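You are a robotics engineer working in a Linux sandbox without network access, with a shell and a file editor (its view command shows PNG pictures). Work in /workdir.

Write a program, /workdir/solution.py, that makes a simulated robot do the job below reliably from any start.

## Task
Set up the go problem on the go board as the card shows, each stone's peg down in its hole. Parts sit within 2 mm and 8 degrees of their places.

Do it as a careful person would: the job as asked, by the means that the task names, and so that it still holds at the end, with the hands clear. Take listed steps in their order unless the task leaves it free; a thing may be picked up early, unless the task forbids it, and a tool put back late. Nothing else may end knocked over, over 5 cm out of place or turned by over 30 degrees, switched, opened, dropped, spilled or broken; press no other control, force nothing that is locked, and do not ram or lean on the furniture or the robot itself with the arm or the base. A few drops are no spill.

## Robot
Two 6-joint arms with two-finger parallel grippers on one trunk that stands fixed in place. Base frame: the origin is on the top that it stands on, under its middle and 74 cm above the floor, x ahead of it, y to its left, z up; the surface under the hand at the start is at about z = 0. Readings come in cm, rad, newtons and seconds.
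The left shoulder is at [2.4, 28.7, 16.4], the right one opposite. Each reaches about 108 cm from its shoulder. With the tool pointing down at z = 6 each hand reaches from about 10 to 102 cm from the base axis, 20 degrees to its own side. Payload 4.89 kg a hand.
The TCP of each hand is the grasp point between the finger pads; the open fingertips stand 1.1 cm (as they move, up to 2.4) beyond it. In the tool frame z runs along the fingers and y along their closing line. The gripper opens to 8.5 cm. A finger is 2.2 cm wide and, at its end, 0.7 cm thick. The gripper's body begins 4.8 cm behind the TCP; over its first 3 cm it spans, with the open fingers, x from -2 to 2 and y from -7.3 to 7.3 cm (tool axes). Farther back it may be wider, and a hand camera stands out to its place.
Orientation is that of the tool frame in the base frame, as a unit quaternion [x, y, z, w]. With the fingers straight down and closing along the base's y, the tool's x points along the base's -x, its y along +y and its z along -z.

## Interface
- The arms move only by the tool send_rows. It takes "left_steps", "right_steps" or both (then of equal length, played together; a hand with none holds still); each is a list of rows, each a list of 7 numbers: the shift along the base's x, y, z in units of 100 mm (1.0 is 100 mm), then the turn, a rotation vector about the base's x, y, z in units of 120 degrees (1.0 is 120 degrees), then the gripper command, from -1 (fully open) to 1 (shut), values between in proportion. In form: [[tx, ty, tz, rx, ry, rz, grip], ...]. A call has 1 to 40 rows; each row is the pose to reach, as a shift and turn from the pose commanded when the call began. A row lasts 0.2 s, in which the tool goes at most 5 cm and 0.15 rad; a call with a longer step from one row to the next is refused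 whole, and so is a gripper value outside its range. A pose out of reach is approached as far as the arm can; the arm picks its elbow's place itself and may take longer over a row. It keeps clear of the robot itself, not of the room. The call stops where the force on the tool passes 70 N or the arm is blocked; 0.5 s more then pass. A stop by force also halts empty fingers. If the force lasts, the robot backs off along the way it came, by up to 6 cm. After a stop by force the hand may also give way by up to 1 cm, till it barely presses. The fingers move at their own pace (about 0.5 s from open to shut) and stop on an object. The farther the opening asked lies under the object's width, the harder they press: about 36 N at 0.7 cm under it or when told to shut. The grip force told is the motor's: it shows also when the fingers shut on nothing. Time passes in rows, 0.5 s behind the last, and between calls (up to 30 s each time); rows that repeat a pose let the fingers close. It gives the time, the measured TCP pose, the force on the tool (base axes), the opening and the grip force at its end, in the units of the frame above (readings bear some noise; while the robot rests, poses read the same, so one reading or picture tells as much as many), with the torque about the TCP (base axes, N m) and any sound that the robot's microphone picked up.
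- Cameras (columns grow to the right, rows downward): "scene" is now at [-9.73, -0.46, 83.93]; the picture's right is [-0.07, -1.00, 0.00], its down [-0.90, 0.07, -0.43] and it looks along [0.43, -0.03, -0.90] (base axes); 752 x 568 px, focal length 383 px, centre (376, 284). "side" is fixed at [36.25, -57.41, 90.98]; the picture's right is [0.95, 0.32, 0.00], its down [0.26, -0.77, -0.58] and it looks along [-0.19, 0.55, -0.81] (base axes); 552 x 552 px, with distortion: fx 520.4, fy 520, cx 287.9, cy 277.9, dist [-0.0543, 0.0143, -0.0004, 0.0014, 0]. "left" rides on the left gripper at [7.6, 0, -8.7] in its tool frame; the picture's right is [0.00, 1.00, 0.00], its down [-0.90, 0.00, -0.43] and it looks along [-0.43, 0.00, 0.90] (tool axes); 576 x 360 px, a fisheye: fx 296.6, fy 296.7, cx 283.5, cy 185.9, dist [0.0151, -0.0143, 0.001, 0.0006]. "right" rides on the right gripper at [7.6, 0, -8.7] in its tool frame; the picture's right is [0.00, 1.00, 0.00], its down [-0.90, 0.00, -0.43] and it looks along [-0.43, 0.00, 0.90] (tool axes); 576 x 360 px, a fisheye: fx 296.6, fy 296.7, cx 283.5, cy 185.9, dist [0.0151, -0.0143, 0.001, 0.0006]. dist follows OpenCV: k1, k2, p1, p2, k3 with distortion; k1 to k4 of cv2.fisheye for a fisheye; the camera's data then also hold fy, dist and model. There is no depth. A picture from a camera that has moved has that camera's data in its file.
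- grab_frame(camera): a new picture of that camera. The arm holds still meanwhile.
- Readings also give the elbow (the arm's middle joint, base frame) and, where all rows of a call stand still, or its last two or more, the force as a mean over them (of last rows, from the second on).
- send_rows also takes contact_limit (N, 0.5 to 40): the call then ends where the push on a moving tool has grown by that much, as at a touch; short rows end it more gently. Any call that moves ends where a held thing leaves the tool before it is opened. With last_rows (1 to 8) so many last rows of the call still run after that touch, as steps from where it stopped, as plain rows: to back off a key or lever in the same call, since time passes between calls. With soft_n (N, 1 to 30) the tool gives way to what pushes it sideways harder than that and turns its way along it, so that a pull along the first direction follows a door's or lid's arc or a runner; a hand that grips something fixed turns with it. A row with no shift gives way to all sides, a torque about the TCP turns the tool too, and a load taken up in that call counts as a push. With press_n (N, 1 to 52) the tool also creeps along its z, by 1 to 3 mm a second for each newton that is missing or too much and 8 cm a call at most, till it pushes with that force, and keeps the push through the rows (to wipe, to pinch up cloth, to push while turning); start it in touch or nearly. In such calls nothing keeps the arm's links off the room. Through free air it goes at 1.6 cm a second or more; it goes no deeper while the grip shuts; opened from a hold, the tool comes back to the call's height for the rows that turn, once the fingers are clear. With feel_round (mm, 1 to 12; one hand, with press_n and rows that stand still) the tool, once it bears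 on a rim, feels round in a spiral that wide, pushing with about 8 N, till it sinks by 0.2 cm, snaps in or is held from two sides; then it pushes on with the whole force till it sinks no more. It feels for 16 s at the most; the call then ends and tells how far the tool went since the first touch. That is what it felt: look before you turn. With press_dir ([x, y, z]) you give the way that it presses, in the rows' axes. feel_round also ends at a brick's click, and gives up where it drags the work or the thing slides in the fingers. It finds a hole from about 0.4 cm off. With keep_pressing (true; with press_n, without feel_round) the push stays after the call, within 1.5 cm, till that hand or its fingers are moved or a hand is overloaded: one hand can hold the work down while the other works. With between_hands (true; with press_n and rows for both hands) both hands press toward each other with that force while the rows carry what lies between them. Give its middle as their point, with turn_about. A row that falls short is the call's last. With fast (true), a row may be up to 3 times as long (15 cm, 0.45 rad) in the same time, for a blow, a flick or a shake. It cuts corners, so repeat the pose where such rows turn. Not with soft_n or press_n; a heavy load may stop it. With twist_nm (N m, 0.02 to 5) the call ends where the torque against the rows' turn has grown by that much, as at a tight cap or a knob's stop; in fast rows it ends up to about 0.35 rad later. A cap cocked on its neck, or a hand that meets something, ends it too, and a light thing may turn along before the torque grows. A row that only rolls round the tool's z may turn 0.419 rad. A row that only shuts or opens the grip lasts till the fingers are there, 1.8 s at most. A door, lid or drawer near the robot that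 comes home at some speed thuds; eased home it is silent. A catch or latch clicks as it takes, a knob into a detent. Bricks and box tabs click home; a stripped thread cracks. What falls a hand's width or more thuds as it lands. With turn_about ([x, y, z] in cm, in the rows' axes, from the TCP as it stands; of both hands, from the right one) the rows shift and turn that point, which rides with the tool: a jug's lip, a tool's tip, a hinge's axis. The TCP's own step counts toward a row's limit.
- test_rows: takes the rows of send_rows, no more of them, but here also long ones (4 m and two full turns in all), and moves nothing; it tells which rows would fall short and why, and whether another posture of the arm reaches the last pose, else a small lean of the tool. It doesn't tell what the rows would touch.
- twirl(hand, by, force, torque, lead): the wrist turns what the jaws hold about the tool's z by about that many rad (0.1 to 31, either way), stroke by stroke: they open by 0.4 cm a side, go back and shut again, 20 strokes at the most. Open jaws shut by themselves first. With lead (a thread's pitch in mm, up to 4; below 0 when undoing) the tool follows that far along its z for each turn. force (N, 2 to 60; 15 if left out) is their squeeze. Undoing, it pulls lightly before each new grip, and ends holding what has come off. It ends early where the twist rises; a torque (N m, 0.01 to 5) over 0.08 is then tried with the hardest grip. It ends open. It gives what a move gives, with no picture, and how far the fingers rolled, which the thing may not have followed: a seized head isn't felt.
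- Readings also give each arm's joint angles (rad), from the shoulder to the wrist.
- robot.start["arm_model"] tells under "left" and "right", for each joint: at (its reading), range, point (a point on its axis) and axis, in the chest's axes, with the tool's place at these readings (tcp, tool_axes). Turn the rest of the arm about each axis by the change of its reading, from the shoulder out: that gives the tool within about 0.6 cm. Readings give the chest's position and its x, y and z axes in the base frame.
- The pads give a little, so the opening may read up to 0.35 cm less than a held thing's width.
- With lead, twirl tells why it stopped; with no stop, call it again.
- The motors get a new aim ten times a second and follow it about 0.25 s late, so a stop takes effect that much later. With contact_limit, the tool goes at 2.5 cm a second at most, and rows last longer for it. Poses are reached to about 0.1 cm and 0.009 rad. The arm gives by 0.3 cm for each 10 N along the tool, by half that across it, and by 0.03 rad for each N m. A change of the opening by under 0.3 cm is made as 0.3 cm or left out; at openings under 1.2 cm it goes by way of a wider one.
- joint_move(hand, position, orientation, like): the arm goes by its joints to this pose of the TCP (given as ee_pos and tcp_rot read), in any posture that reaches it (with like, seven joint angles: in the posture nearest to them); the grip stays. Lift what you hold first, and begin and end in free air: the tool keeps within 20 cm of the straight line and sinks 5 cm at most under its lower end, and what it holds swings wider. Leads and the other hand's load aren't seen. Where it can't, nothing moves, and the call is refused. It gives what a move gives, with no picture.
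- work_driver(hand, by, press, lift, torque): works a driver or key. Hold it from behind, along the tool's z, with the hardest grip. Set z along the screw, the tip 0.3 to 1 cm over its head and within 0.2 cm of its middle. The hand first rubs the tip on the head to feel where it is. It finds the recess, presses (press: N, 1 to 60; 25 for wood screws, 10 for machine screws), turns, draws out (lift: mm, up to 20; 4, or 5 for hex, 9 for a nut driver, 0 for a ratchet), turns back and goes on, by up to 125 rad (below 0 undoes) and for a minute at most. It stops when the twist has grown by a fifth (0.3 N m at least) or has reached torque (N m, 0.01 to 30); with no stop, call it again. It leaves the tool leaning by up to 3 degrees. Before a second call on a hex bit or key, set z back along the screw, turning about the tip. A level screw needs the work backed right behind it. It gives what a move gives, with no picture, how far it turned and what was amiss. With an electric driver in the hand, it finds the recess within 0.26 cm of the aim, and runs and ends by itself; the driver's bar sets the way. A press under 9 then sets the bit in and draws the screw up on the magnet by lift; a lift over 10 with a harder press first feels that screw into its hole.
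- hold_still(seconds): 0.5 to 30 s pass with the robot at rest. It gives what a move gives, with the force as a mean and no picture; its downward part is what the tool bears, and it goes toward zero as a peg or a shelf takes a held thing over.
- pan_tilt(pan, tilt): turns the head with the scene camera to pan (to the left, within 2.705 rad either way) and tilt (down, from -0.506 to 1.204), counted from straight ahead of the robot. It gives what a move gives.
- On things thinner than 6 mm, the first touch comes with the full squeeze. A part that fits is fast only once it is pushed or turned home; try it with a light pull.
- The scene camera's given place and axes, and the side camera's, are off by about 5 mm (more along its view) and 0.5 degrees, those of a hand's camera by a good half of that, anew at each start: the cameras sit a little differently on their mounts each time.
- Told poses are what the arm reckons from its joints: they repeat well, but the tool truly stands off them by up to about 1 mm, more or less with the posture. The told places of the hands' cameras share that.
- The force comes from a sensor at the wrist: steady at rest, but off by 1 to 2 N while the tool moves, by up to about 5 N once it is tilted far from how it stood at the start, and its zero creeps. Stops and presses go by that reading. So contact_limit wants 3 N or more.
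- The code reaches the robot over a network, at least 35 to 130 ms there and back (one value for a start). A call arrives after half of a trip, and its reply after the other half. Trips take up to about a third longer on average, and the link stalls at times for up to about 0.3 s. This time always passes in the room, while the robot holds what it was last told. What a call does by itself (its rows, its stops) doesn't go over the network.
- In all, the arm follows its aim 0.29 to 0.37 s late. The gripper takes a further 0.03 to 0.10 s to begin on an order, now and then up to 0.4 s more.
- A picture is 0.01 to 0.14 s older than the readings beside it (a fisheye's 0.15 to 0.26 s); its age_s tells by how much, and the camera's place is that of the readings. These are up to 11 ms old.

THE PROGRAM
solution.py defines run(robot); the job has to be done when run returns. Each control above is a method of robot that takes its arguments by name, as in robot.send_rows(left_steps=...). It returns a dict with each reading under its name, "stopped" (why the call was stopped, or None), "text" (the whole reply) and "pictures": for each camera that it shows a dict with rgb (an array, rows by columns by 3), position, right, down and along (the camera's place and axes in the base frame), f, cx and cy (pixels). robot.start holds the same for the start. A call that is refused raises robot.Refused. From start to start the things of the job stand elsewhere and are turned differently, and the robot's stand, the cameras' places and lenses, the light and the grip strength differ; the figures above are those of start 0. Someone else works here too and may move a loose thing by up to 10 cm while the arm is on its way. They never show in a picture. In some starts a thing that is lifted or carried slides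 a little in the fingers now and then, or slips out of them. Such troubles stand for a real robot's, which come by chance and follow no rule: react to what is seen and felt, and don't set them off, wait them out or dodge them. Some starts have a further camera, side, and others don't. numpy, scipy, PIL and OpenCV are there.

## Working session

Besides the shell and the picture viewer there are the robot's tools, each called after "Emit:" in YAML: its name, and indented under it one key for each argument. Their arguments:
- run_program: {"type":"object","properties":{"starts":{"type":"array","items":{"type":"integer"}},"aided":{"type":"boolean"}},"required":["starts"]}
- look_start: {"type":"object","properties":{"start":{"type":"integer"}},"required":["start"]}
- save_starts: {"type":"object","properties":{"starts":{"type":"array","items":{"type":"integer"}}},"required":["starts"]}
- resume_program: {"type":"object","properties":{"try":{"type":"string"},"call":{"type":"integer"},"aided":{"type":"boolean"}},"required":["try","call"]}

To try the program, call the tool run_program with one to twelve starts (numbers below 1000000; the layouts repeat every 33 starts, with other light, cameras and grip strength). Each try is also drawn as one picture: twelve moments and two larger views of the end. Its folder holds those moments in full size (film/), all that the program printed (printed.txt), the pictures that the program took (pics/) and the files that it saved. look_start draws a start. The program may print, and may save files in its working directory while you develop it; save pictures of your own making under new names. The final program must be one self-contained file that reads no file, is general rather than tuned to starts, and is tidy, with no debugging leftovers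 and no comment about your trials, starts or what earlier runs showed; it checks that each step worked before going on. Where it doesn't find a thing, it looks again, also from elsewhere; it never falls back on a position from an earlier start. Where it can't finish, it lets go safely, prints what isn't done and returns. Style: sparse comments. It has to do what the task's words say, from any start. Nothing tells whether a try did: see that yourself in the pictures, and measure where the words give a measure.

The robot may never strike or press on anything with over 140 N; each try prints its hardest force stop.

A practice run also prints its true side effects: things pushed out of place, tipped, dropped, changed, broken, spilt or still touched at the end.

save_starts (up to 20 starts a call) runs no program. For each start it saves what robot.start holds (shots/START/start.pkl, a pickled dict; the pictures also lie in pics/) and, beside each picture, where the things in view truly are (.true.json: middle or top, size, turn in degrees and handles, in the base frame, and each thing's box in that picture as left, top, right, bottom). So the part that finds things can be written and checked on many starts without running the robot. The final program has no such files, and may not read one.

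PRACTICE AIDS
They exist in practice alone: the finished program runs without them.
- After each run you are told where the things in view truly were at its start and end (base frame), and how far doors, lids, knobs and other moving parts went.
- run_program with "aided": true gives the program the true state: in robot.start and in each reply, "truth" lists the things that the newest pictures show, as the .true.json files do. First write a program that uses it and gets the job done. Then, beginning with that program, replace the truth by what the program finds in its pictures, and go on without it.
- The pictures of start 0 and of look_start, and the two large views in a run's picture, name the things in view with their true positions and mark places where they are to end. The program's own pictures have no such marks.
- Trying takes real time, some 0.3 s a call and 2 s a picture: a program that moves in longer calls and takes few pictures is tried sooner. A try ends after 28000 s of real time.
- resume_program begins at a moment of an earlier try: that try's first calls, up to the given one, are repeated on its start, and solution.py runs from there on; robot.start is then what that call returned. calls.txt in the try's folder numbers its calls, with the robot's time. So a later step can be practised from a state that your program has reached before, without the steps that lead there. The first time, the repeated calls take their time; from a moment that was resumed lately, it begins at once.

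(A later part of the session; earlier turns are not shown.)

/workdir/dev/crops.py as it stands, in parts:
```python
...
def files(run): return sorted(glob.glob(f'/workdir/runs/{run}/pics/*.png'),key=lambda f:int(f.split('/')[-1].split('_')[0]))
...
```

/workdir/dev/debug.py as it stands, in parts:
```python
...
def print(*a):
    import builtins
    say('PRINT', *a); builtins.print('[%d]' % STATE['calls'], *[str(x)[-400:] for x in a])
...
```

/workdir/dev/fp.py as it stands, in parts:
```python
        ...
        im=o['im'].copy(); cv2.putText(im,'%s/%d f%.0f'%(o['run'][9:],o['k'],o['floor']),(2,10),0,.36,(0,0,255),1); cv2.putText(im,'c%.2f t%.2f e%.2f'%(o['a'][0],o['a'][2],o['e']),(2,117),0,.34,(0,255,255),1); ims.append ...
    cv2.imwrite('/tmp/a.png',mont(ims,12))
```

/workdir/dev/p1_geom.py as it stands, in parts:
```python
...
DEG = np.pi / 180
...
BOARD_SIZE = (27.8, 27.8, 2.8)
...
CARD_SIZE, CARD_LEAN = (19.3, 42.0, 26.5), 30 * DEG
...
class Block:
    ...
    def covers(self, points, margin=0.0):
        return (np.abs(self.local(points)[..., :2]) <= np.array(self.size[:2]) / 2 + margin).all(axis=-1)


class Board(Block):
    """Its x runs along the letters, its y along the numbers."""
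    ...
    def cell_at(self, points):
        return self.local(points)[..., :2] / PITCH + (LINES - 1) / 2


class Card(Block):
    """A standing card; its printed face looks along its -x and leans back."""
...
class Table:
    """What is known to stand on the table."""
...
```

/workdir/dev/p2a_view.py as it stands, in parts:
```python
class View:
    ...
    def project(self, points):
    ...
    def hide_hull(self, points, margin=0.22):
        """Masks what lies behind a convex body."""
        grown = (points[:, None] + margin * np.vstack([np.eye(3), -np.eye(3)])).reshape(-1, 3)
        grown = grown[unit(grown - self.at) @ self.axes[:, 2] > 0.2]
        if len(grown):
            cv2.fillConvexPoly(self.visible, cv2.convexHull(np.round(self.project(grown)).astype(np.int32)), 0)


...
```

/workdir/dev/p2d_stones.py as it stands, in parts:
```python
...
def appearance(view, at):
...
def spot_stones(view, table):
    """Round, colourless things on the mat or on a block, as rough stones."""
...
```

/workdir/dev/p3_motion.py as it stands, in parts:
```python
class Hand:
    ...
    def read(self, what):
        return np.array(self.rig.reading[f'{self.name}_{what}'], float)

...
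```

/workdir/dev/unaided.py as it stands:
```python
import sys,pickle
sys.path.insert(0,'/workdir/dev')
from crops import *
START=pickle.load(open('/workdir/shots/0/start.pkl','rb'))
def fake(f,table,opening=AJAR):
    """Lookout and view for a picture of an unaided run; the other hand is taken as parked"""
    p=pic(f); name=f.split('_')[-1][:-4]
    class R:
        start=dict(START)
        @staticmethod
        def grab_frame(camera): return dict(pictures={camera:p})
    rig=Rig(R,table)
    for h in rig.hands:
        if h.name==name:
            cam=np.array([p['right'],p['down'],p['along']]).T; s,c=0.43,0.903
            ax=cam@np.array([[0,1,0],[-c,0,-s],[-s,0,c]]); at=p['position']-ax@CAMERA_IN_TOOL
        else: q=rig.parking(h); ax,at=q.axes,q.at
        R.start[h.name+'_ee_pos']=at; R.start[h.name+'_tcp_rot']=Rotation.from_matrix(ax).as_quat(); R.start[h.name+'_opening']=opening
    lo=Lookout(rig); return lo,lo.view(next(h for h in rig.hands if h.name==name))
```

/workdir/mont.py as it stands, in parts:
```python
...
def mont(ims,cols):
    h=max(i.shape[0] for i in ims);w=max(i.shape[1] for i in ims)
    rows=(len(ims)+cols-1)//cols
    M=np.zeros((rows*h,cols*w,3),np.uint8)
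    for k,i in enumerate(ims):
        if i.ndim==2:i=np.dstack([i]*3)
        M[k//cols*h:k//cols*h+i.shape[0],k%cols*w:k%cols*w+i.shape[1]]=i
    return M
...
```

View /workdir/runs/023_start3690/film.png

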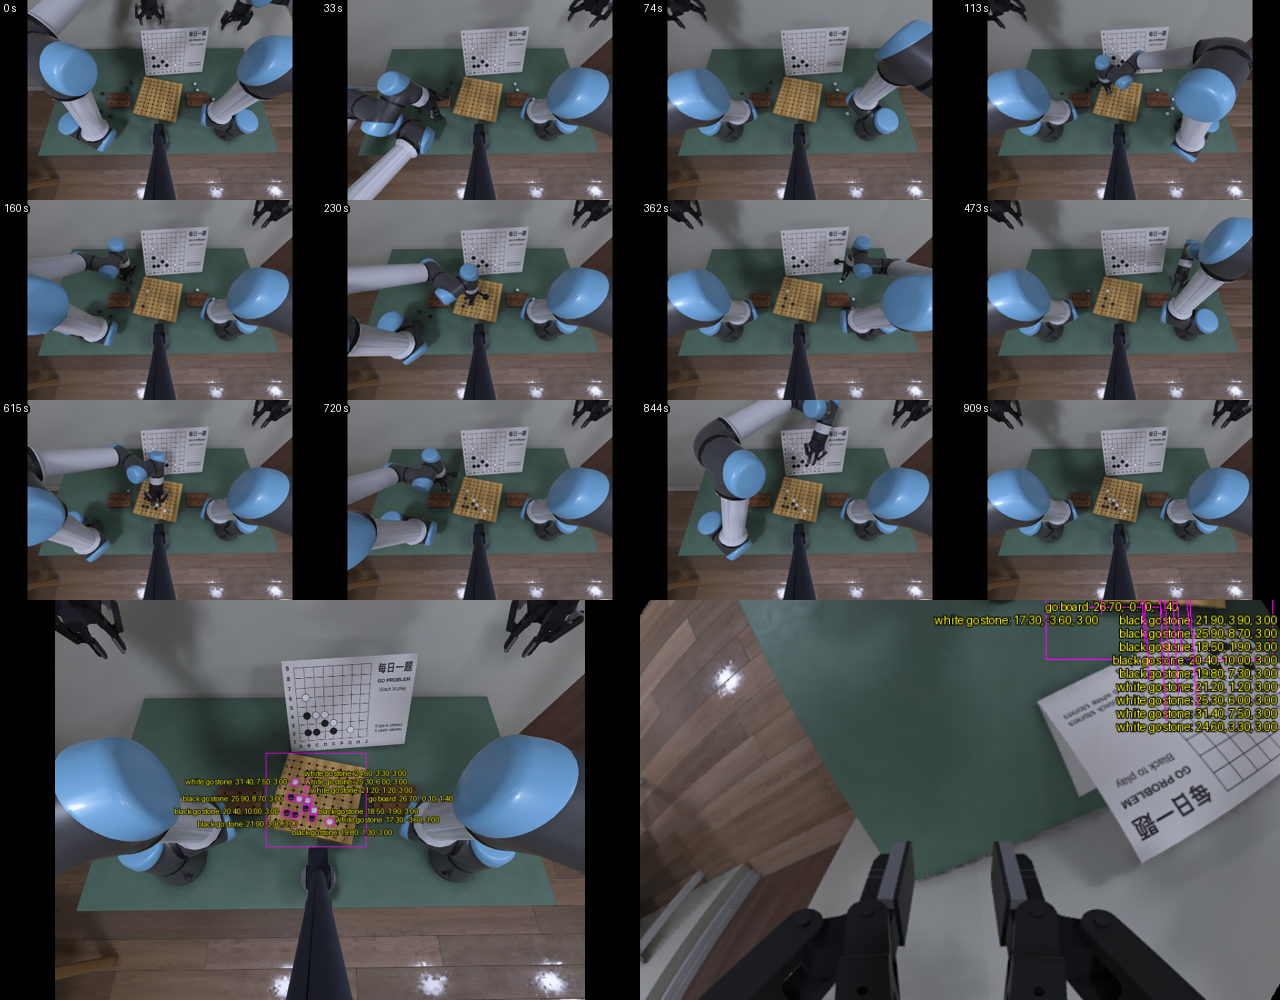

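Emit:
run_program:
  starts: [4950,4984,5019,5053,5087,5121,5156,5190,5224,5258,5292,5326]

```text
start 4950: the program ran to its end; ended at 520 s after 402 calls; force stops 0; side effects: none; picture: runs/024_start4950/film.png
truly, at the start (base frame, cm): go board middle [33.7, -1.7, 1.4], turned -90.0 degrees; black go stone middle [33.5, 17.6, 1.1], turned -110.0 degrees; black go stone middle [24.7, 39.3, 1.1], turned -167.0 degrees; black go stone middle [27.5, 16.6, 1.1], turned 142.0 degrees; black go stone middle [16.7, 26.1, 1.1], turned -7.0 degrees; black go stone middle [25.0, 25.2, 1.1], turned 91.0 degrees; white go stone middle [24.5, -37.4, 1.1], turned -167.0 degrees; white go stone middle [36.2, -23.3, 1.1], turned -111.0 degrees; white go stone middle [20.5, -36.8, 1.1], turned -147.0 degrees; white go stone middle [14.8, -22.8, 1.1], turned 104.0 degrees; white go stone middle [16.5, 5.9, 1.1], turned -83.0 degrees; go problem card middle [60.4, -1.2, 13.3], turned -91.0 degrees; stone rack middle [31.2, 32.3, 1.2], turned -89.0 degrees
truly, at the end (base frame, cm): go board middle [33.7, -1.7, 1.4], turned -90.0 degrees; black go stone middle [25.2, 3.9, 3.0], turned 173.0 degrees; black go stone middle [25.2, 6.7, 3.0], turned 49.0 degrees; black go stone middle [30.9, 6.6, 3.0], turned -171.0 degrees; black go stone middle [25.3, -1.8, 3.0], turned -100.0 degrees; black go stone middle [28.0, 1.1, 3.0], turned 58.0 degrees; white go stone middle [36.5, 6.7, 3.0], turned -48.0 degrees; white go stone middle [30.9, 3.8, 3.0], turned -73.0 degrees; white go stone middle [28.0, -1.8, 3.0], turned -122.0 degrees; white go stone middle [30.9, 1.0, 3.0], turned -58.0 degrees; white go stone middle [25.3, -7.4, 3.0], turned -108.0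 degrees
Trying again: the fingers did not get the stone by its rim.
All 10 stones are in their holes.

start 4984: the program ran to its end; ended at 444 s after 346 calls; force stops 0; side effects: none; picture: runs/024_start4984/film.png
truly, at the start (base frame, cm): go board middle [23.9, -3.6, 1.4], turned -87.0 degrees; black go stone middle [33.2, 14.5, 1.1], turned 101.0 degrees; black go stone middle [16.9, 32.1, 1.1], turned 34.0 degrees; black go stone middle [33.2, 31.4, 1.1], turned 8.0 degrees; black go stone middle [38.0, 14.4, 1.1], turned 77.0 degrees; black go stone middle [39.2, 20.9, 1.1], turned 33.0 degrees; white go stone middle [35.1, -34.7, 1.1], turned 54.0 degrees; white go stone middle [18.6, -26.5, 1.1], turned -18.0 degrees; white go stone middle [37.3, -28.3, 1.1], turned 66.0 degrees; white go stone middle [32.1, -24.3, 1.1], turned 178.0 degrees; white go stone middle [14.2, -31.7, 1.1], turned 165.0 degrees; go problem card middle [58.9, -2.9, 13.3], turned -85.0 degrees; stone rack middle [25.5, 21.0, 1.2], turned -90.0 degrees
truly, at the end (base frame, cm): go board middle [23.9, -3.6, 1.4], turned -87.0 degrees; black go stone middle [15.4, -4.1, 3.0], turned 88.0 degrees; black go stone middle [18.1, -1.1, 3.0], turned 101.0 degrees; black go stone middle [15.0, 4.3, 3.0], turned -37.0 degrees; black go stone middle [15.2, 1.5, 3.0], turned -43.0 degrees; black go stone middle [20.6, 4.6, 3.0], turned 56.0 degrees; white go stone middle [15.8, -9.7, 3.0], turned 123.0 degrees; white go stone middle [18.3, -3.9, 3.0], turned 80.0 degrees; white go stone middle [26.2, 4.9, 3.0], turned 121.0 degrees; white go stone middle [20.8, 1.8, 3.0], turned -160.0 degrees; white go stone middle [20.9, -1.0, 3.0], turned 172.0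 degrees
Trying again: the stone is no longer there.
All 10 stones are in their holes.

start 5019: the program ran to its end; ended at 1514 s after 1138 calls; force stops 0; side effects: none; picture: runs/024_start5019/film.png
truly, at the start (base frame, cm): go board middle [33.4, -5.0, 1.4], turned -90.0 degrees; black go stone middle [33.4, 33.1, 1.1], turned 121.0 degrees; black go stone middle [15.0, 31.7, 1.1], turned 10.0 degrees; black go stone middle [23.4, 33.0, 1.1], turned 149.0 degrees; black go stone middle [13.5, 6.6, 1.1], turned -167.0 degrees; black go stone middle [16.7, 2.2, 1.1], turned 109.0 degrees; white go stone middle [15.3, -21.9, 1.1], turned 28.0 degrees; white go stone middle [17.0, -26.7, 1.1], turned 153.0 degrees; white go stone middle [32.3, -32.2, 1.1], turned 124.0 degrees; white go stone middle [23.0, -21.9, 1.1], turned -169.0 degrees; white go stone middle [25.9, -40.2, 1.1], turned -116.0 degrees; go problem card middle [60.3, -6.2, 13.3], turned -91.0 degrees; stone rack middle [25.5, -31.0, 1.2], turned -90.0 degrees
truly, at the end (base frame, cm): go board middle [33.4, -5.0, 1.4], turned -90.0 degrees; black go stone middle [25.0, 3.4, 3.0], turned 137.0 degrees; black go stone middle [25.0, -5.0, 3.0], turned 109.0 degrees; black go stone middle [27.8, -2.2, 3.0], turned -56.0 degrees; black go stone middle [25.0, 0.6, 3.0], turned -160.0 degrees; black go stone middle [30.6, 3.4, 3.0], turned 72.0 degrees; white go stone middle [25.0, -10.6, 3.0], turned 34.0 degrees; white go stone middle [27.8, -5.0, 3.0], turned -168.0 degrees; white go stone middle [36.2, 3.4, 3.0], turned 40.0 degrees; white go stone middle [30.6, -2.2, 3.0], turned -71.0 degrees; white go stone middle [25.9, -40.2, 1.1], turned -116.0 degrees
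 stone is no longer there.
Trying again: the stone is no longer there.
Trying again: the stone slipped out.
Trying again: the stone slipped out.
Trying again: the stone is no longer there.
Trying again: the stone is no longer there.
Trying again: the stone is no longer there.
Trying again: the stone is no longer there.
Trying again: the stone is no longer there.
Trying again: the stone is no longer there.
Trying again: the stone is no longer there.
Trying again: the stone is no longer there.
Trying again: the stone is no longer there.
Trying again: the stone is no longer there.
Trying again: the stone is no longer there.
Trying again: the stone is no longer there.
Trying again: the stone is no longer there.
Trying again: the stone is no longer there.
Trying again: the stone is no longer there.
Trying again: the stone is no longer there.
Trying again: the stone is no longer there.
Trying again: the stone is no longer there.
Trying again: the stone is no longer there.
Trying again: the stone is no longer there.
Trying again: the stone is no longer there.
Trying again: the stone is no longer there.
Trying again: the stone is no longer there.
Trying again: the stone is no longer there.
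Trying again: the stone is no longer there.
Trying again: the stone is no longer there.
Trying again: the stone is no longer there.
Trying again: the stone is no longer there.
Trying again: the stone is no longer there.
Trying again: the stone is no longer there.
Trying again: the stone is no longer there.
Trying again: the stone is no longer there.
Trying again: the stone is no longer there.
Trying again: the stone is no longer there.
Trying again: the stone is no longer there.
Trying again: the stone is no longer there.
Trying again: the stone is no longer there.
Trying again: the stone is no longer there.
Trying again: the stone is no longer there.
Trying again: the stone is no longer there.
Trying again: the stone is no longer there.
Trying again: the stone is no longer there.
Trying again: the stone is no longer there.
Trying again: the stone is no longer there.
Trying again: the stone is no longer there.
Trying again: the stone is no longer there.
Trying again: the stone is no longer there.
Trying again: the stone is no longer there.
Trying again: the stone is no longer there.
Trying again: the stone is no longer there.
Trying again: the stone is no longer there.
Trying again: the stone is no longer there.
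Trying again: the stone is no longer there.
Not done: white on C4.

start 5053: the program ran to its end; ended at 510 s after 387 calls; force stops 0; side effects: none; picture: runs/024_start5053/film.png
truly, at the start (base frame, cm): go board middle [31.8, 4.1, 1.4], turned -95.0 degrees; black go stone middle [36.2, 30.7, 1.1], turned -54.0 degrees; black go stone middle [18.2, 38.5, 1.1], turned 14.0 degrees; black go stone middle [29.0, 43.4, 1.1], turned -113.0 degrees; black go stone middle [20.7, 42.7, 1.1], turned 117.0 degrees; black go stone middle [16.0, 25.8, 1.1], turned -4.0 degrees; white go stone middle [38.7, -15.3, 1.1], turned 12.0 degrees; white go stone middle [16.2, -29.5, 1.1], turned -151.0 degrees; white go stone middle [25.2, -34.2, 1.1], turned 119.0 degrees; white go stone middle [13.4, -8.4, 1.1], turned 20.0 degrees; white go stone middle [14.5, -24.7, 1.1], turned -117.0 degrees; go problem card middle [59.8, -4.9, 13.3], turned -92.0 degrees; stone rack middle [25.5, -21.0, 1.2], turned -90.0 degrees
truly, at the end (base frame, cm): go board middle [31.8, 4.1, 1.4], turned -95.0 degrees; black go stone middle [29.8, 12.8, 3.0], turned -1.0 degrees; black go stone middle [26.5, 7.4, 3.0], turned -152.0 degrees; black go stone middle [24.2, 13.2, 3.0], turned -69.0 degrees; black go stone middle [24.0, 10.4, 3.0], turned 28.0 degrees; black go stone middle [23.4, 4.9, 3.0], turned -96.0 degrees; white go stone middle [29.5, 10.0, 3.0], turned 40.0 degrees; white go stone middle [29.3, 7.1, 3.0], turned -143.0 degrees; white go stone middle [35.4, 12.2, 3.0], turned 171.0 degrees; white go stone middle [22.9, -0.7, 3.0], turned 12.0 degrees; white go stone middle [26.2, 4.6, 3.0], turned -117.0 degrees
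Trying again: the stone is no longer there.
All 10 stones are in their holes.

start 5087: the program ran to its end; ended at 380 s after 326 calls; force stops 0; side effects: none; picture: runs/024_start5087/film.png
truly, at the start (base frame, cm): go board middle [34.8, -6.2, 1.4], turned -88.0 degrees; black go stone middle [14.9, 14.4, 1.1], turned 90.0 degrees; black go stone middle [16.3, 20.0, 1.1], turned -133.0 degrees; black go stone middle [16.6, 1.4, 1.1], turned -149.0 degrees; black go stone middle [28.7, 33.6, 1.1], turned -72.0 degrees; black go stone middle [35.7, 11.1, 1.1], turned -102.0 degrees; white go stone middle [14.4, -30.4, 1.1], turned -158.0 degrees; white go stone middle [15.7, -17.6, 1.1], turned -80.0 degrees; white go stone middle [23.0, -44.0, 1.1], turned -118.0 degrees; white go stone middle [33.9, -27.0, 1.1], turned -151.0 degrees; white go stone middle [15.6, -9.0, 1.1], turned 161.0 degrees; go problem card middle [60.4, -5.0, 13.3], turned -90.0 degrees; stone rack middle [32.1, 20.1, 1.2], turned -92.0 degrees; stone rack middle [25.5, -31.0, 1.2], turned -90.0 degrees
truly, at the end (base frame, cm): go board middle [34.8, -6.2, 1.4], turned -88.0 degrees; black go stone middle [26.4, -6.6, 3.0], turned 67.0 degrees; black go stone middle [29.1, -3.6, 3.0], turned -156.0 degrees; black go stone middle [26.2, -0.9, 3.0], turned -80.0 degrees; black go stone middle [26.1, 1.8, 3.0], turned -118.0 degrees; black go stone middle [31.7, 2.1, 3.0], turned 80.0 degrees; white go stone middle [29.2, -6.5, 3.0], turned -167.0 degrees; white go stone middle [31.9, -3.6, 3.0], turned -51.0 degrees; white go stone middle [26.7, -12.2, 3.0], turned -11.0 degrees; white go stone middle [31.8, -0.7, 3.0], turned -160.0 degrees; white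 go stone middle [37.3, 2.3, 3.0], turned 144.0 degrees
All 10 stones are in their holes.

start 5121: the program ran to its end; ended at 415 s after 332 calls; force stops 0; side effects: none; picture: runs/024_start5121/film.png
truly, at the start (base frame, cm): go board middle [32.4, 5.7, 1.4], turned 83.0 degrees; black go stone middle [22.7, 45.1, 1.1], turned -58.0 degrees; black go stone middle [32.2, 33.6, 1.1], turned 9.0 degrees; black go stone middle [36.3, 36.9, 1.1], turned -164.0 degrees; black go stone middle [39.3, 25.7, 1.1], turned -43.0 degrees; black go stone middle [14.9, 32.6, 1.1], turned -59.0 degrees; white go stone middle [27.3, -33.4, 1.1], turned -88.0 degrees; white go stone middle [20.5, -34.1, 1.1], turned 58.0 degrees; white go stone middle [31.4, -14.5, 0.8], turned -172.0 degrees; white go stone middle [17.5, -14.8, 1.1], turned 97.0 degrees; white go stone middle [32.4, -21.7, 1.1], turned -172.0 degrees; go problem card middle [60.3, 6.1, 13.3], turned -89.0 degrees
truly, at the end (base frame, cm): go board middle [32.4, 5.7, 1.4], turned 83.0 degrees; black go stone middle [39.7, -3.7, 3.0], turned -136.0 degrees; black go stone middle [40.0, -0.9, 3.0], turned -81.0 degrees; black go stone middle [37.6, 2.3, 3.0], turned 167.0 degrees; black go stone middle [34.2, -3.0, 3.0], turned -81.0 degrees; black go stone middle [40.7, 4.7, 3.0], turned 174.0 degrees; white go stone middle [28.6, -2.3, 3.0], turned -140.0 degrees; white go stone middle [34.5, -0.2, 3.0], turned 92.0 degrees; white go stone middle [34.9, 2.5, 3.0], turned 173.0 degrees; white go stone middle [41.4, 10.2, 3.0], turned 58.0 degrees; white go stone middle [37.9, 5.0, 3.0], turned -94.0 degrees
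All 10 stones are in their holes.

start 5156: the program ran to its end; ended at 422 s after 330 calls; force stops 0; side effects: none; picture: runs/024_start5156/film.png
truly, at the start (base frame, cm): go board middle [26.3, -4.5, 1.4], turned -91.0 degrees; black go stone middle [26.3, 31.2, 1.1], turned -82.0 degrees; black go stone middle [28.7, 27.3, 1.1], turned -109.0 degrees; black go stone middle [11.4, 15.9, 1.1], turned -46.0 degrees; black go stone middle [12.7, 21.0, 1.1], turned -24.0 degrees; black go stone middle [19.5, 33.9, 1.1], turned -12.0 degrees; white go stone middle [8.5, -18.8, 1.1], turned 150.0 degrees; white go stone middle [8.9, -9.3, 1.1], turned -88.0 degrees; white go stone middle [29.4, -31.9, 1.1], turned 119.0 degrees; white go stone middle [28.9, -39.0, 1.1], turned -75.0 degrees; white go stone middle [30.4, -25.8, 1.1], turned 27.0 degrees; go problem card middle [52.9, -2.8, 13.3], turned -87.0 degrees; stone rack middle [20.5, 21.0, 1.2], turned -90.0 degrees
truly, at the end (base frame, cm): go board middle [26.3, -4.5, 1.4], turned -91.0 degrees; black go stone middle [18.0, 1.2, 3.0], turned -100.0 degrees; black go stone middle [23.7, 3.9, 3.0], turned 175.0 degrees; black go stone middle [20.8, -1.6, 3.0], turned -77.0 degrees; black go stone middle [18.0, -4.3, 3.0], turned 155.0 degrees; black go stone middle [18.1, 4.0, 3.0], turned -79.0 degrees; white go stone middle [20.8, -4.4, 3.0], turned 98.0 degrees; white go stone middle [29.3, 3.8, 3.0], turned -111.0 degrees; white go stone middle [17.9, -9.9, 3.0], turned -152.0 degrees; white go stone middle [23.6, -1.6, 3.0], turned 0.0 degrees; white go stone middle [23.6, 1.1, 3.0], turned 71.0 degrees
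All 10 stones are in their holes.

start 5190: the program ran to its end; ended at 589 s after 459 calls; force stops 0; side effects: none; picture: runs/024_start5190/film.png
truly, at the start (base frame, cm): go board middle [35.1, -5.0, 1.4], turned -90.0 degrees; black go stone middle [19.7, 14.1, 1.1], turned -92.0 degrees; black go stone middle [16.9, 30.7, 1.1], turned -110.0 degrees; black go stone middle [16.2, 8.7, 1.1], turned 9.0 degrees; black go stone middle [30.6, 25.8, 0.8], turned -106.0 degrees; black go stone middle [32.5, 29.6, 1.1], turned 150.0 degrees; white go stone middle [14.2, 1.3, 1.1], turned 149.0 degrees; white go stone middle [14.0, -13.9, 1.1], turned 173.0 degrees; white go stone middle [14.7, -33.8, 1.1], turned -56.0 degrees; white go stone middle [15.9, -27.7, 1.1], turned 32.0 degrees; white go stone middle [33.8, -25.1, 1.1], turned 30.0 degrees; go problem card middle [60.6, -6.7, 13.3], turned -90.0 degrees; stone rack middle [24.5, 23.2, 1.2], turned -84.0 degrees; stone rack middle [25.5, -31.0, 1.2], turned -90.0 degrees
truly, at the end (base frame, cm): go board middle [35.1, -5.0, 1.4], turned -90.0 degrees; black go stone middle [26.6, 0.5, 3.0], turned -58.0 degrees; black go stone middle [29.5, -2.2, 3.0], turned -89.0 degrees; black go stone middle [32.2, 3.4, 3.0], turned 81.0 degrees; black go stone middle [26.7, -5.0, 3.0], turned -114.0 degrees; black go stone middle [26.6, 3.4, 3.0], turned -171.0 degrees; white go stone middle [26.7, -10.7, 3.0], turned 139.0 degrees; white go stone middle [37.8, 3.5, 3.0], turned 164.0 degrees; white go stone middle [32.3, -2.2, 3.0], turned 169.0 degrees; white go stone middle [29.4, -5.0, 3.0], turned 34.0 degrees; white go stone middle [32.3, 0.6, 3.0], turned 34.0 degrees
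Trying again: the stone slipped out.
Trying again: the stone has moved.
All 10 stones are in their holes.

start 5224: the program ran to its end; ended at 423 s after 364 calls; force stops 0; side effects: none; picture: runs/024_start5224/film.png
truly, at the start (base frame, cm): go board middle [34.0, 4.6, 1.4], turned -87.0 degrees; black go stone middle [31.1, 28.5, 1.1], turned -30.0 degrees; black go stone middle [15.3, 17.2, 1.1], turned 109.0 degrees; black go stone middle [37.6, 38.6, 1.1], turned -137.0 degrees; black go stone middle [26.2, 22.7, 1.1], turned 99.0 degrees; black go stone middle [27.7, 45.2, 1.1], turned 8.0 degrees; white go stone middle [37.1, -24.9, 1.1], turned 179.0 degrees; white go stone middle [16.0, -7.8, 1.1], turned 103.0 degrees; white go stone middle [13.7, -15.1, 1.1], turned -72.0 degrees; white go stone middle [34.2, -20.0, 1.1], turned 105.0 degrees; white go stone middle [16.3, -2.4, 1.1], turned -117.0 degrees; go problem card middle [60.4, 5.0, 13.3], turned -90.0 degrees; stone rack middle [25.5, -21.0, 1.2], turned -90.0 degrees
truly, at the end (base frame, cm): go board middle [34.0, 4.6, 1.4], turned -87.0 degrees; black go stone middle [25.3, 9.8, 3.0], turned -115.0 degrees; black go stone middle [25.6, 4.2, 3.0], turned 87.0 degrees; black go stone middle [30.8, 12.9, 3.0], turned -108.0 degrees; black go stone middle [28.3, 7.1, 3.0], turned -39.0 degrees; black go stone middle [25.2, 12.6, 3.0], turned -61.0 degrees; white go stone middle [36.4, 13.2, 3.0], turned -143.0 degrees; white go stone middle [31.1, 7.3, 3.0], turned 73.0 degrees; white go stone middle [28.4, 4.4, 3.0], turned -87.0 degrees; white go stone middle [25.9, -1.4, 3.0], turned 135.0 degrees; white go stone middle [30.9, 10.1, 3.0], turned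 -112.0 degrees
All 10 stones are in their holes.

start 5258: the program ran to its end; ended at 389 s after 313 calls; force stops 0; side effects: none; picture: runs/024_start5258/film.png
truly, at the start (base frame, cm): go board middle [33.5, 7.1, 1.4], turned -86.0 degrees; black go stone middle [37.0, 38.4, 1.1], turned -51.0 degrees; black go stone middle [19.5, 44.2, 1.1], turned 168.0 degrees; black go stone middle [28.9, 32.9, 1.1], turned -113.0 degrees; black go stone middle [31.3, 40.3, 1.1], turned -157.0 degrees; black go stone middle [39.7, 27.2, 1.1], turned -73.0 degrees; white go stone middle [15.9, -11.2, 1.1], turned 131.0 degrees; white go stone middle [21.5, -13.9, 1.1], turned 114.0 degrees; white go stone middle [33.7, -29.4, 1.1], turned 98.0 degrees; white go stone middle [22.7, -35.1, 1.1], turned -22.0 degrees; white go stone middle [33.2, -17.7, 1.1], turned -148.0 degrees; go problem card middle [60.4, 5.0, 13.3], turned -90.0 degrees; stone rack middle [22.6, 33.3, 1.2], turned -97.0 degrees
truly, at the end (base frame, cm): go board middle [33.5, 7.1, 1.4], turned -86.0 degrees; black go stone middle [24.8, 12.1, 3.0], turned -30.0 degrees; black go stone middle [24.5, 14.8, 3.0], turned -166.0 degrees; black go stone middle [25.2, 6.4, 3.0], turned 89.0 degrees; black go stone middle [27.7, 9.4, 3.0], turned 180.0 degrees; black go stone middle [30.1, 15.3, 3.0], turned -89.0 degrees; white go stone middle [25.5, 0.8, 3.0], turned 138.0 degrees; white go stone middle [30.6, 9.7, 3.0], turned -7.0 degrees; white go stone middle [28.0, 6.7, 3.0], turned 76.0 degrees; white go stone middle [35.7, 15.6, 3.0], turned 77.0 degrees; white go stone middle [30.3, 12.5, 3.0], turned -110.0 degrees
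All 10 stones are in their holes.

start 5292: the program ran to its end; ended at 514 s after 389 calls; force stops 0; side effects: none; picture: runs/024_start5292/film.png
truly, at the start (base frame, cm): go board middle [34.5, 4.6, 1.4], turned -93.0 degrees; black go stone middle [22.1, 42.0, 1.1], turned 25.0 degrees; black go stone middle [29.4, 43.3, 1.1], turned 131.0 degrees; black go stone middle [33.5, 31.0, 1.1], turned -107.0 degrees; black go stone middle [35.3, 40.6, 1.1], turned 116.0 degrees; black go stone middle [27.3, 34.0, 1.1], turned 145.0 degrees; white go stone middle [13.8, -18.2, 1.1], turned -106.0 degrees; white go stone middle [34.3, -21.8, 1.1], turned -93.0 degrees; white go stone middle [29.6, -29.8, 1.1], turned -151.0 degrees; white go stone middle [18.3, -20.3, 1.1], turned 103.0 degrees; white go stone middle [23.4, -33.5, 1.1], turned -129.0 degrees; go problem card middle [60.4, 5.0, 13.3], turned -90.0 degrees
truly, at the end (base frame, cm): go board middle [34.5, 4.6, 1.4], turned -93.0 degrees; black go stone middle [26.3, 10.5, 3.0], turned -32.0 degrees; black go stone middle [32.1, 13.1, 3.0], turned 28.0 degrees; black go stone middle [29.0, 7.6, 3.0], turned -145.0 degrees; black go stone middle [26.5, 13.3, 3.0], turned 63.0 degrees; black go stone middle [26.0, 5.0, 3.0], turned -27.0 degrees; white go stone middle [31.9, 10.3, 3.0], turned 122.0 degrees; white go stone middle [28.9, 4.9, 3.0], turned -48.0 degrees; white go stone middle [25.8, -0.7, 3.0], turned -75.0 degrees; white go stone middle [31.8, 7.5, 3.0], turned -83.0 degrees; white go stone middle [37.6, 12.8, 3.0], turned 154.0 degrees
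Trying again: the stone is no longer there.
All 10 stones are in their holes.

start 5326: the program ran to its end; ended at 412 s after 347 calls; force stops 0; side effects: none; picture: runs/024_start5326/film.png
truly, at the start (base frame, cm): go board middle [33.7, -16.4, 1.4], turned -85.0 degrees; black go stone middle [17.0, 9.0, 1.1], turned 180.0 degrees; black go stone middle [28.6, 2.5, 1.1], turned -145.0 degrees; black go stone middle [14.3, -7.4, 1.1], turned 119.0 degrees; black go stone middle [14.3, 14.6, 1.1], turned -45.0 degrees; black go stone middle [23.3, 24.2, 1.1], turned 115.0 degrees; white go stone middle [13.2, -14.4, 1.1], turned -95.0 degrees; white go stone middle [13.8, -22.4, 1.1], turned 129.0 degrees; white go stone middle [23.8, -55.8, 1.1], turned -100.0 degrees; white go stone middle [19.9, -50.6, 1.1], turned 69.0 degrees; white go stone middle [27.6, -50.7, 1.1], turned -50.0 degrees; go problem card middle [60.4, -15.0, 13.3], turned -90.0 degrees; stone rack middle [35.5, 8.5, 1.2], turned -92.0 degrees
truly, at the end (base frame, cm): go board middle [33.7, -16.4, 1.4], turned -85.0 degrees; black go stone middle [24.9, -11.6, 3.0], turned 150.0 degrees; black go stone middle [27.9, -14.1, 3.0], turned -139.0 degrees; black go stone middle [30.2, -8.3, 3.0], turned 104.0 degrees; black go stone middle [25.3, -17.2, 3.0], turned -68.0 degrees; black go stone middle [24.7, -8.8, 3.0], turned 77.0 degrees; white go stone middle [35.8, -7.8, 3.0], turned -116.0 degrees; white go stone middle [30.4, -11.1, 3.0], turned 145.0 degrees; white go stone middle [25.9, -22.7, 3.0], turned -87.0 degrees; white go stone middle [28.1, -16.9, 3.0], turned 136.0 degrees; white go stone middle [30.7, -13.8, 3.0], turned -42.0 degrees
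Trying again: the stone is no longer there.
All 10 stones are in their holes.
```

```bash
cd /workdir && uniq -c runs/024_start5019/printed.txt; python3 - <<'E'
exec(open('/workdir/dev/unaided.py').read())
fs=files('024_start5019'); print(len(fs))
T=Table(); T.board=Board(np.array([33.4,-5,0.]),-90*DEG,BOARD_SIZE); T.card=Card(np.array([60.3,-6.2,0.]),-1*DEG,CARD_SIZE)
ims=[]
for f in fs[-30:-18]:
    if 'scene' in f: continue
    lo,v=fake(f,T); v.hide_hull(T.card.face_points,.6); sp=spot_stones(v,T)
    im=v.picture['rgb'][:,:,::-1].copy(); cv2.putText(im,f.split('/')[-1],(3,14),0,.5,(0,0,255),1)
    for s in sp:
        if not (s.floor and np.abs(T.board.cell_at(s.at)-np.round(T.board.cell_at(s.at))).max()<.3 and T.board.covers(s.at,-2)):
            cv2.circle(im,tuple(int(x) for x in v.project(s.at)),12,(0,0,255),1); print(f.split('/')[-1],s.colour,s.at,np.array(appearance(v,s.at)))
    ims.append(im)
cv2.imwrite('/tmp/a.png',mont(ims[:9],3))
E
```

```text
      1 Trying again: the stone slipped out.
      2 Trying again: the stone is no longer there.
      2 Trying again: the stone slipped out.
     53 Trying again: the stone is no longer there.
      1 Not done: white on C4.
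327
1112_right.png white [ 25.98 -40.14   1.1 ] [ 1.2   1.97 -0.08  0.88]
1118_right.png white [ 25.92 -39.83   1.1 ] [ 1.23  2.2  -0.07  0.62]
1125_right.png white [ 25.88 -40.19   1.1 ] [ 1.18  1.96 -0.07  0.88]
1131_right.png white [ 26.06 -39.76   1.1 ] [ 1.11  2.13 -0.05  0.5 ]
1137_right.png white [ 26.01 -40.16   1.1 ] [ 1.19  1.88 -0.06  0.88]
1143_right.png white [ 26.04 -39.8    1.1 ] [ 1.15  2.15 -0.06  0.62]
```

View /tmp/a.png

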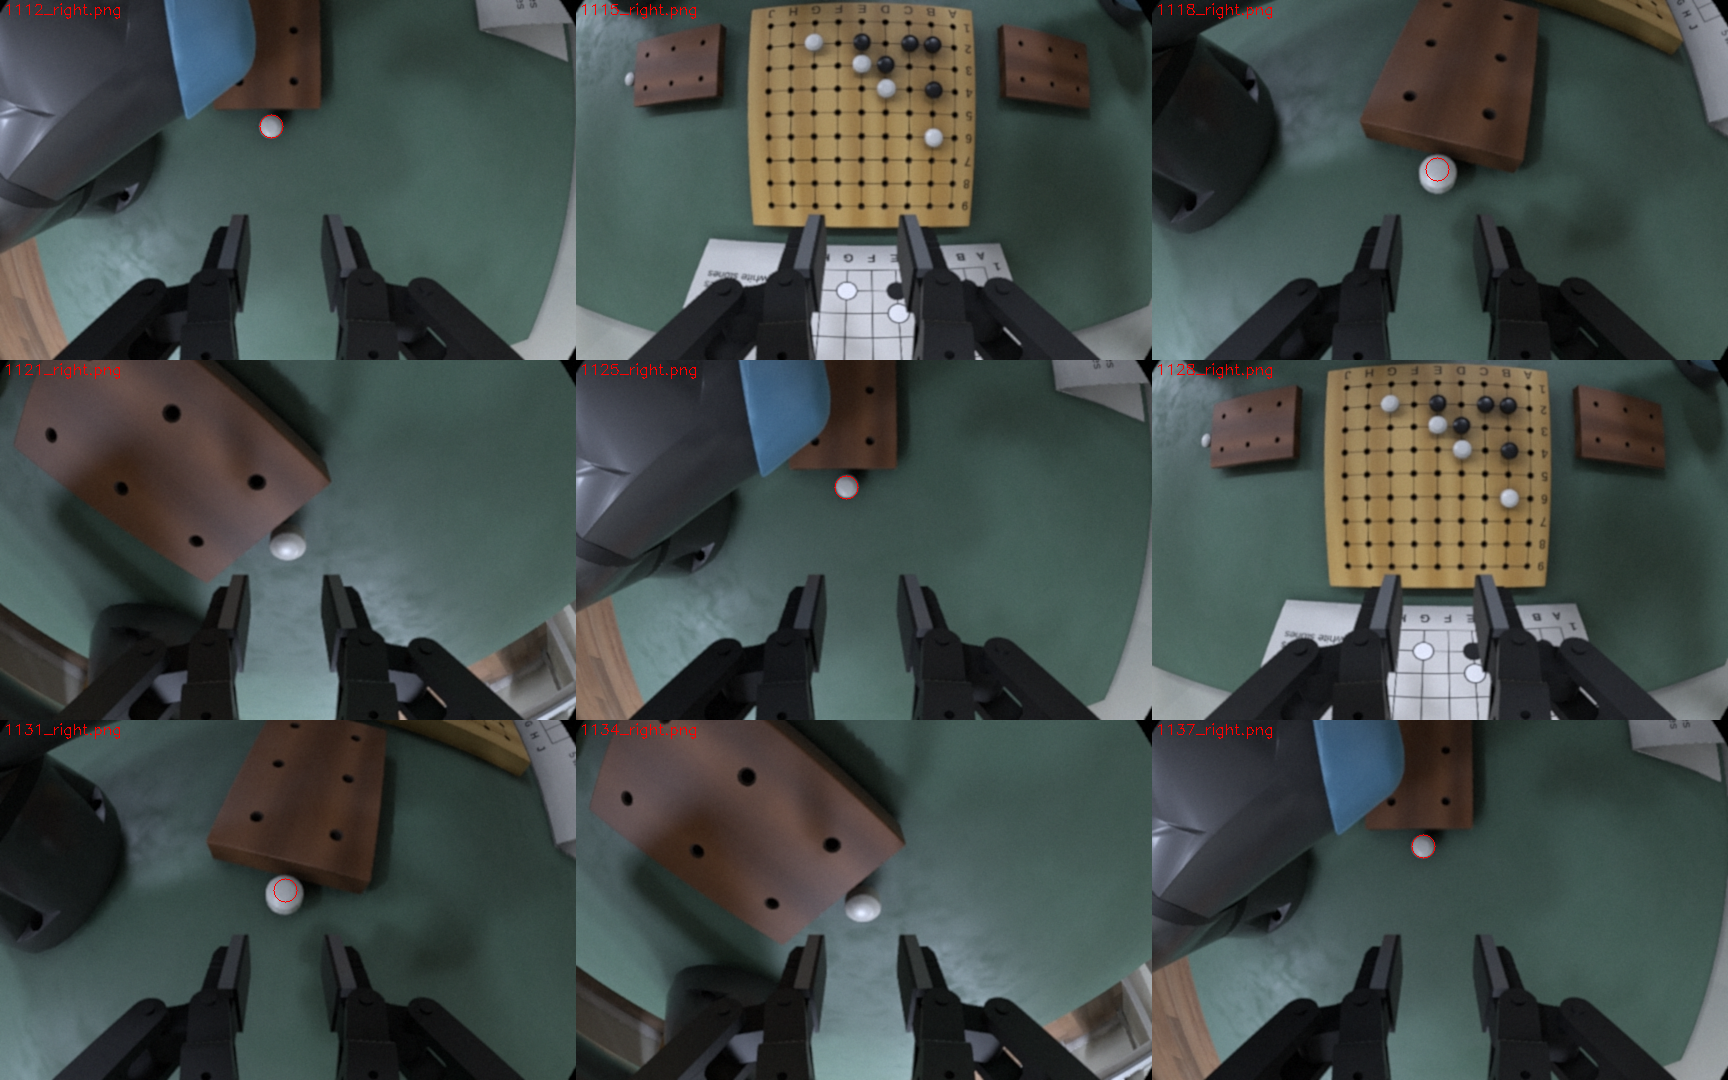

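```bash
cd /workdir && ls && ls dev && cat build.sh && wc -l dev/p*.py && md5sum solution.py
```

```text
__pycache__
build.sh
dev
m2.py
mont.py
pics
runs
shots
solution.py
start0
summ.py
summ2.py
base.py
cal.pkl
chk.py
crops.py
dbg1.py
dbg2.py
dbg3.py
dbg4.py
dbg5.py
dbg6.py
dbg7.py
dbg8.py
dbg9.py
debug.py
ds.py
ds2.py
edit.py
edit2.py
ends.py
ev.sh
exp1.py
exp2.py
fp.py
gather.py
lib.py
p1_geom.py
p2a_view.py
p2b_board.py
p2c_card.py
p2d_stones.py
p3_motion.py
p4_plan.py
p5_job.py
probe.py
show.py
solution_018.py
solution_020.py
t1173.py
t_board.py
t_card.py
t_fit.py
t_plan.py
t_spot.py
unaided.py
x_eval.py
x_fit.py
x_fit2.py
#!/bin/sh
cd /workdir
python3 - "$1" <<'P'
import glob,sys
parts=[open(f).read().strip('\n') for f in sorted(glob.glob('dev/p[1-5]*.py'))]
if sys.argv[1]=='debug': parts.append(open('dev/debug.py').read().strip('\n'))
open('solution.py','w').write('\n\n\n'.join(parts)+'\n')
P
python3 -c "import solution" && wc -l solution.py
  378 dev/p1_geom.py
   65 dev/p2a_view.py
  152 dev/p2b_board.py
   65 dev/p2c_card.py
  166 dev/p2d_stones.py
  219 dev/p3_motion.py
  200 dev/p4_plan.py
  528 dev/p5_job.py
   33 dev/probe.py
 1806 total
6153729bbe14c61e83658e0a729ea5e2  solution.py
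```

```bash
cd /workdir && cat dev/p1.py dev/p2.py
```

```text
cat: dev/p1.py: No such file or directory
cat: dev/p2.py: No such file or directory
```

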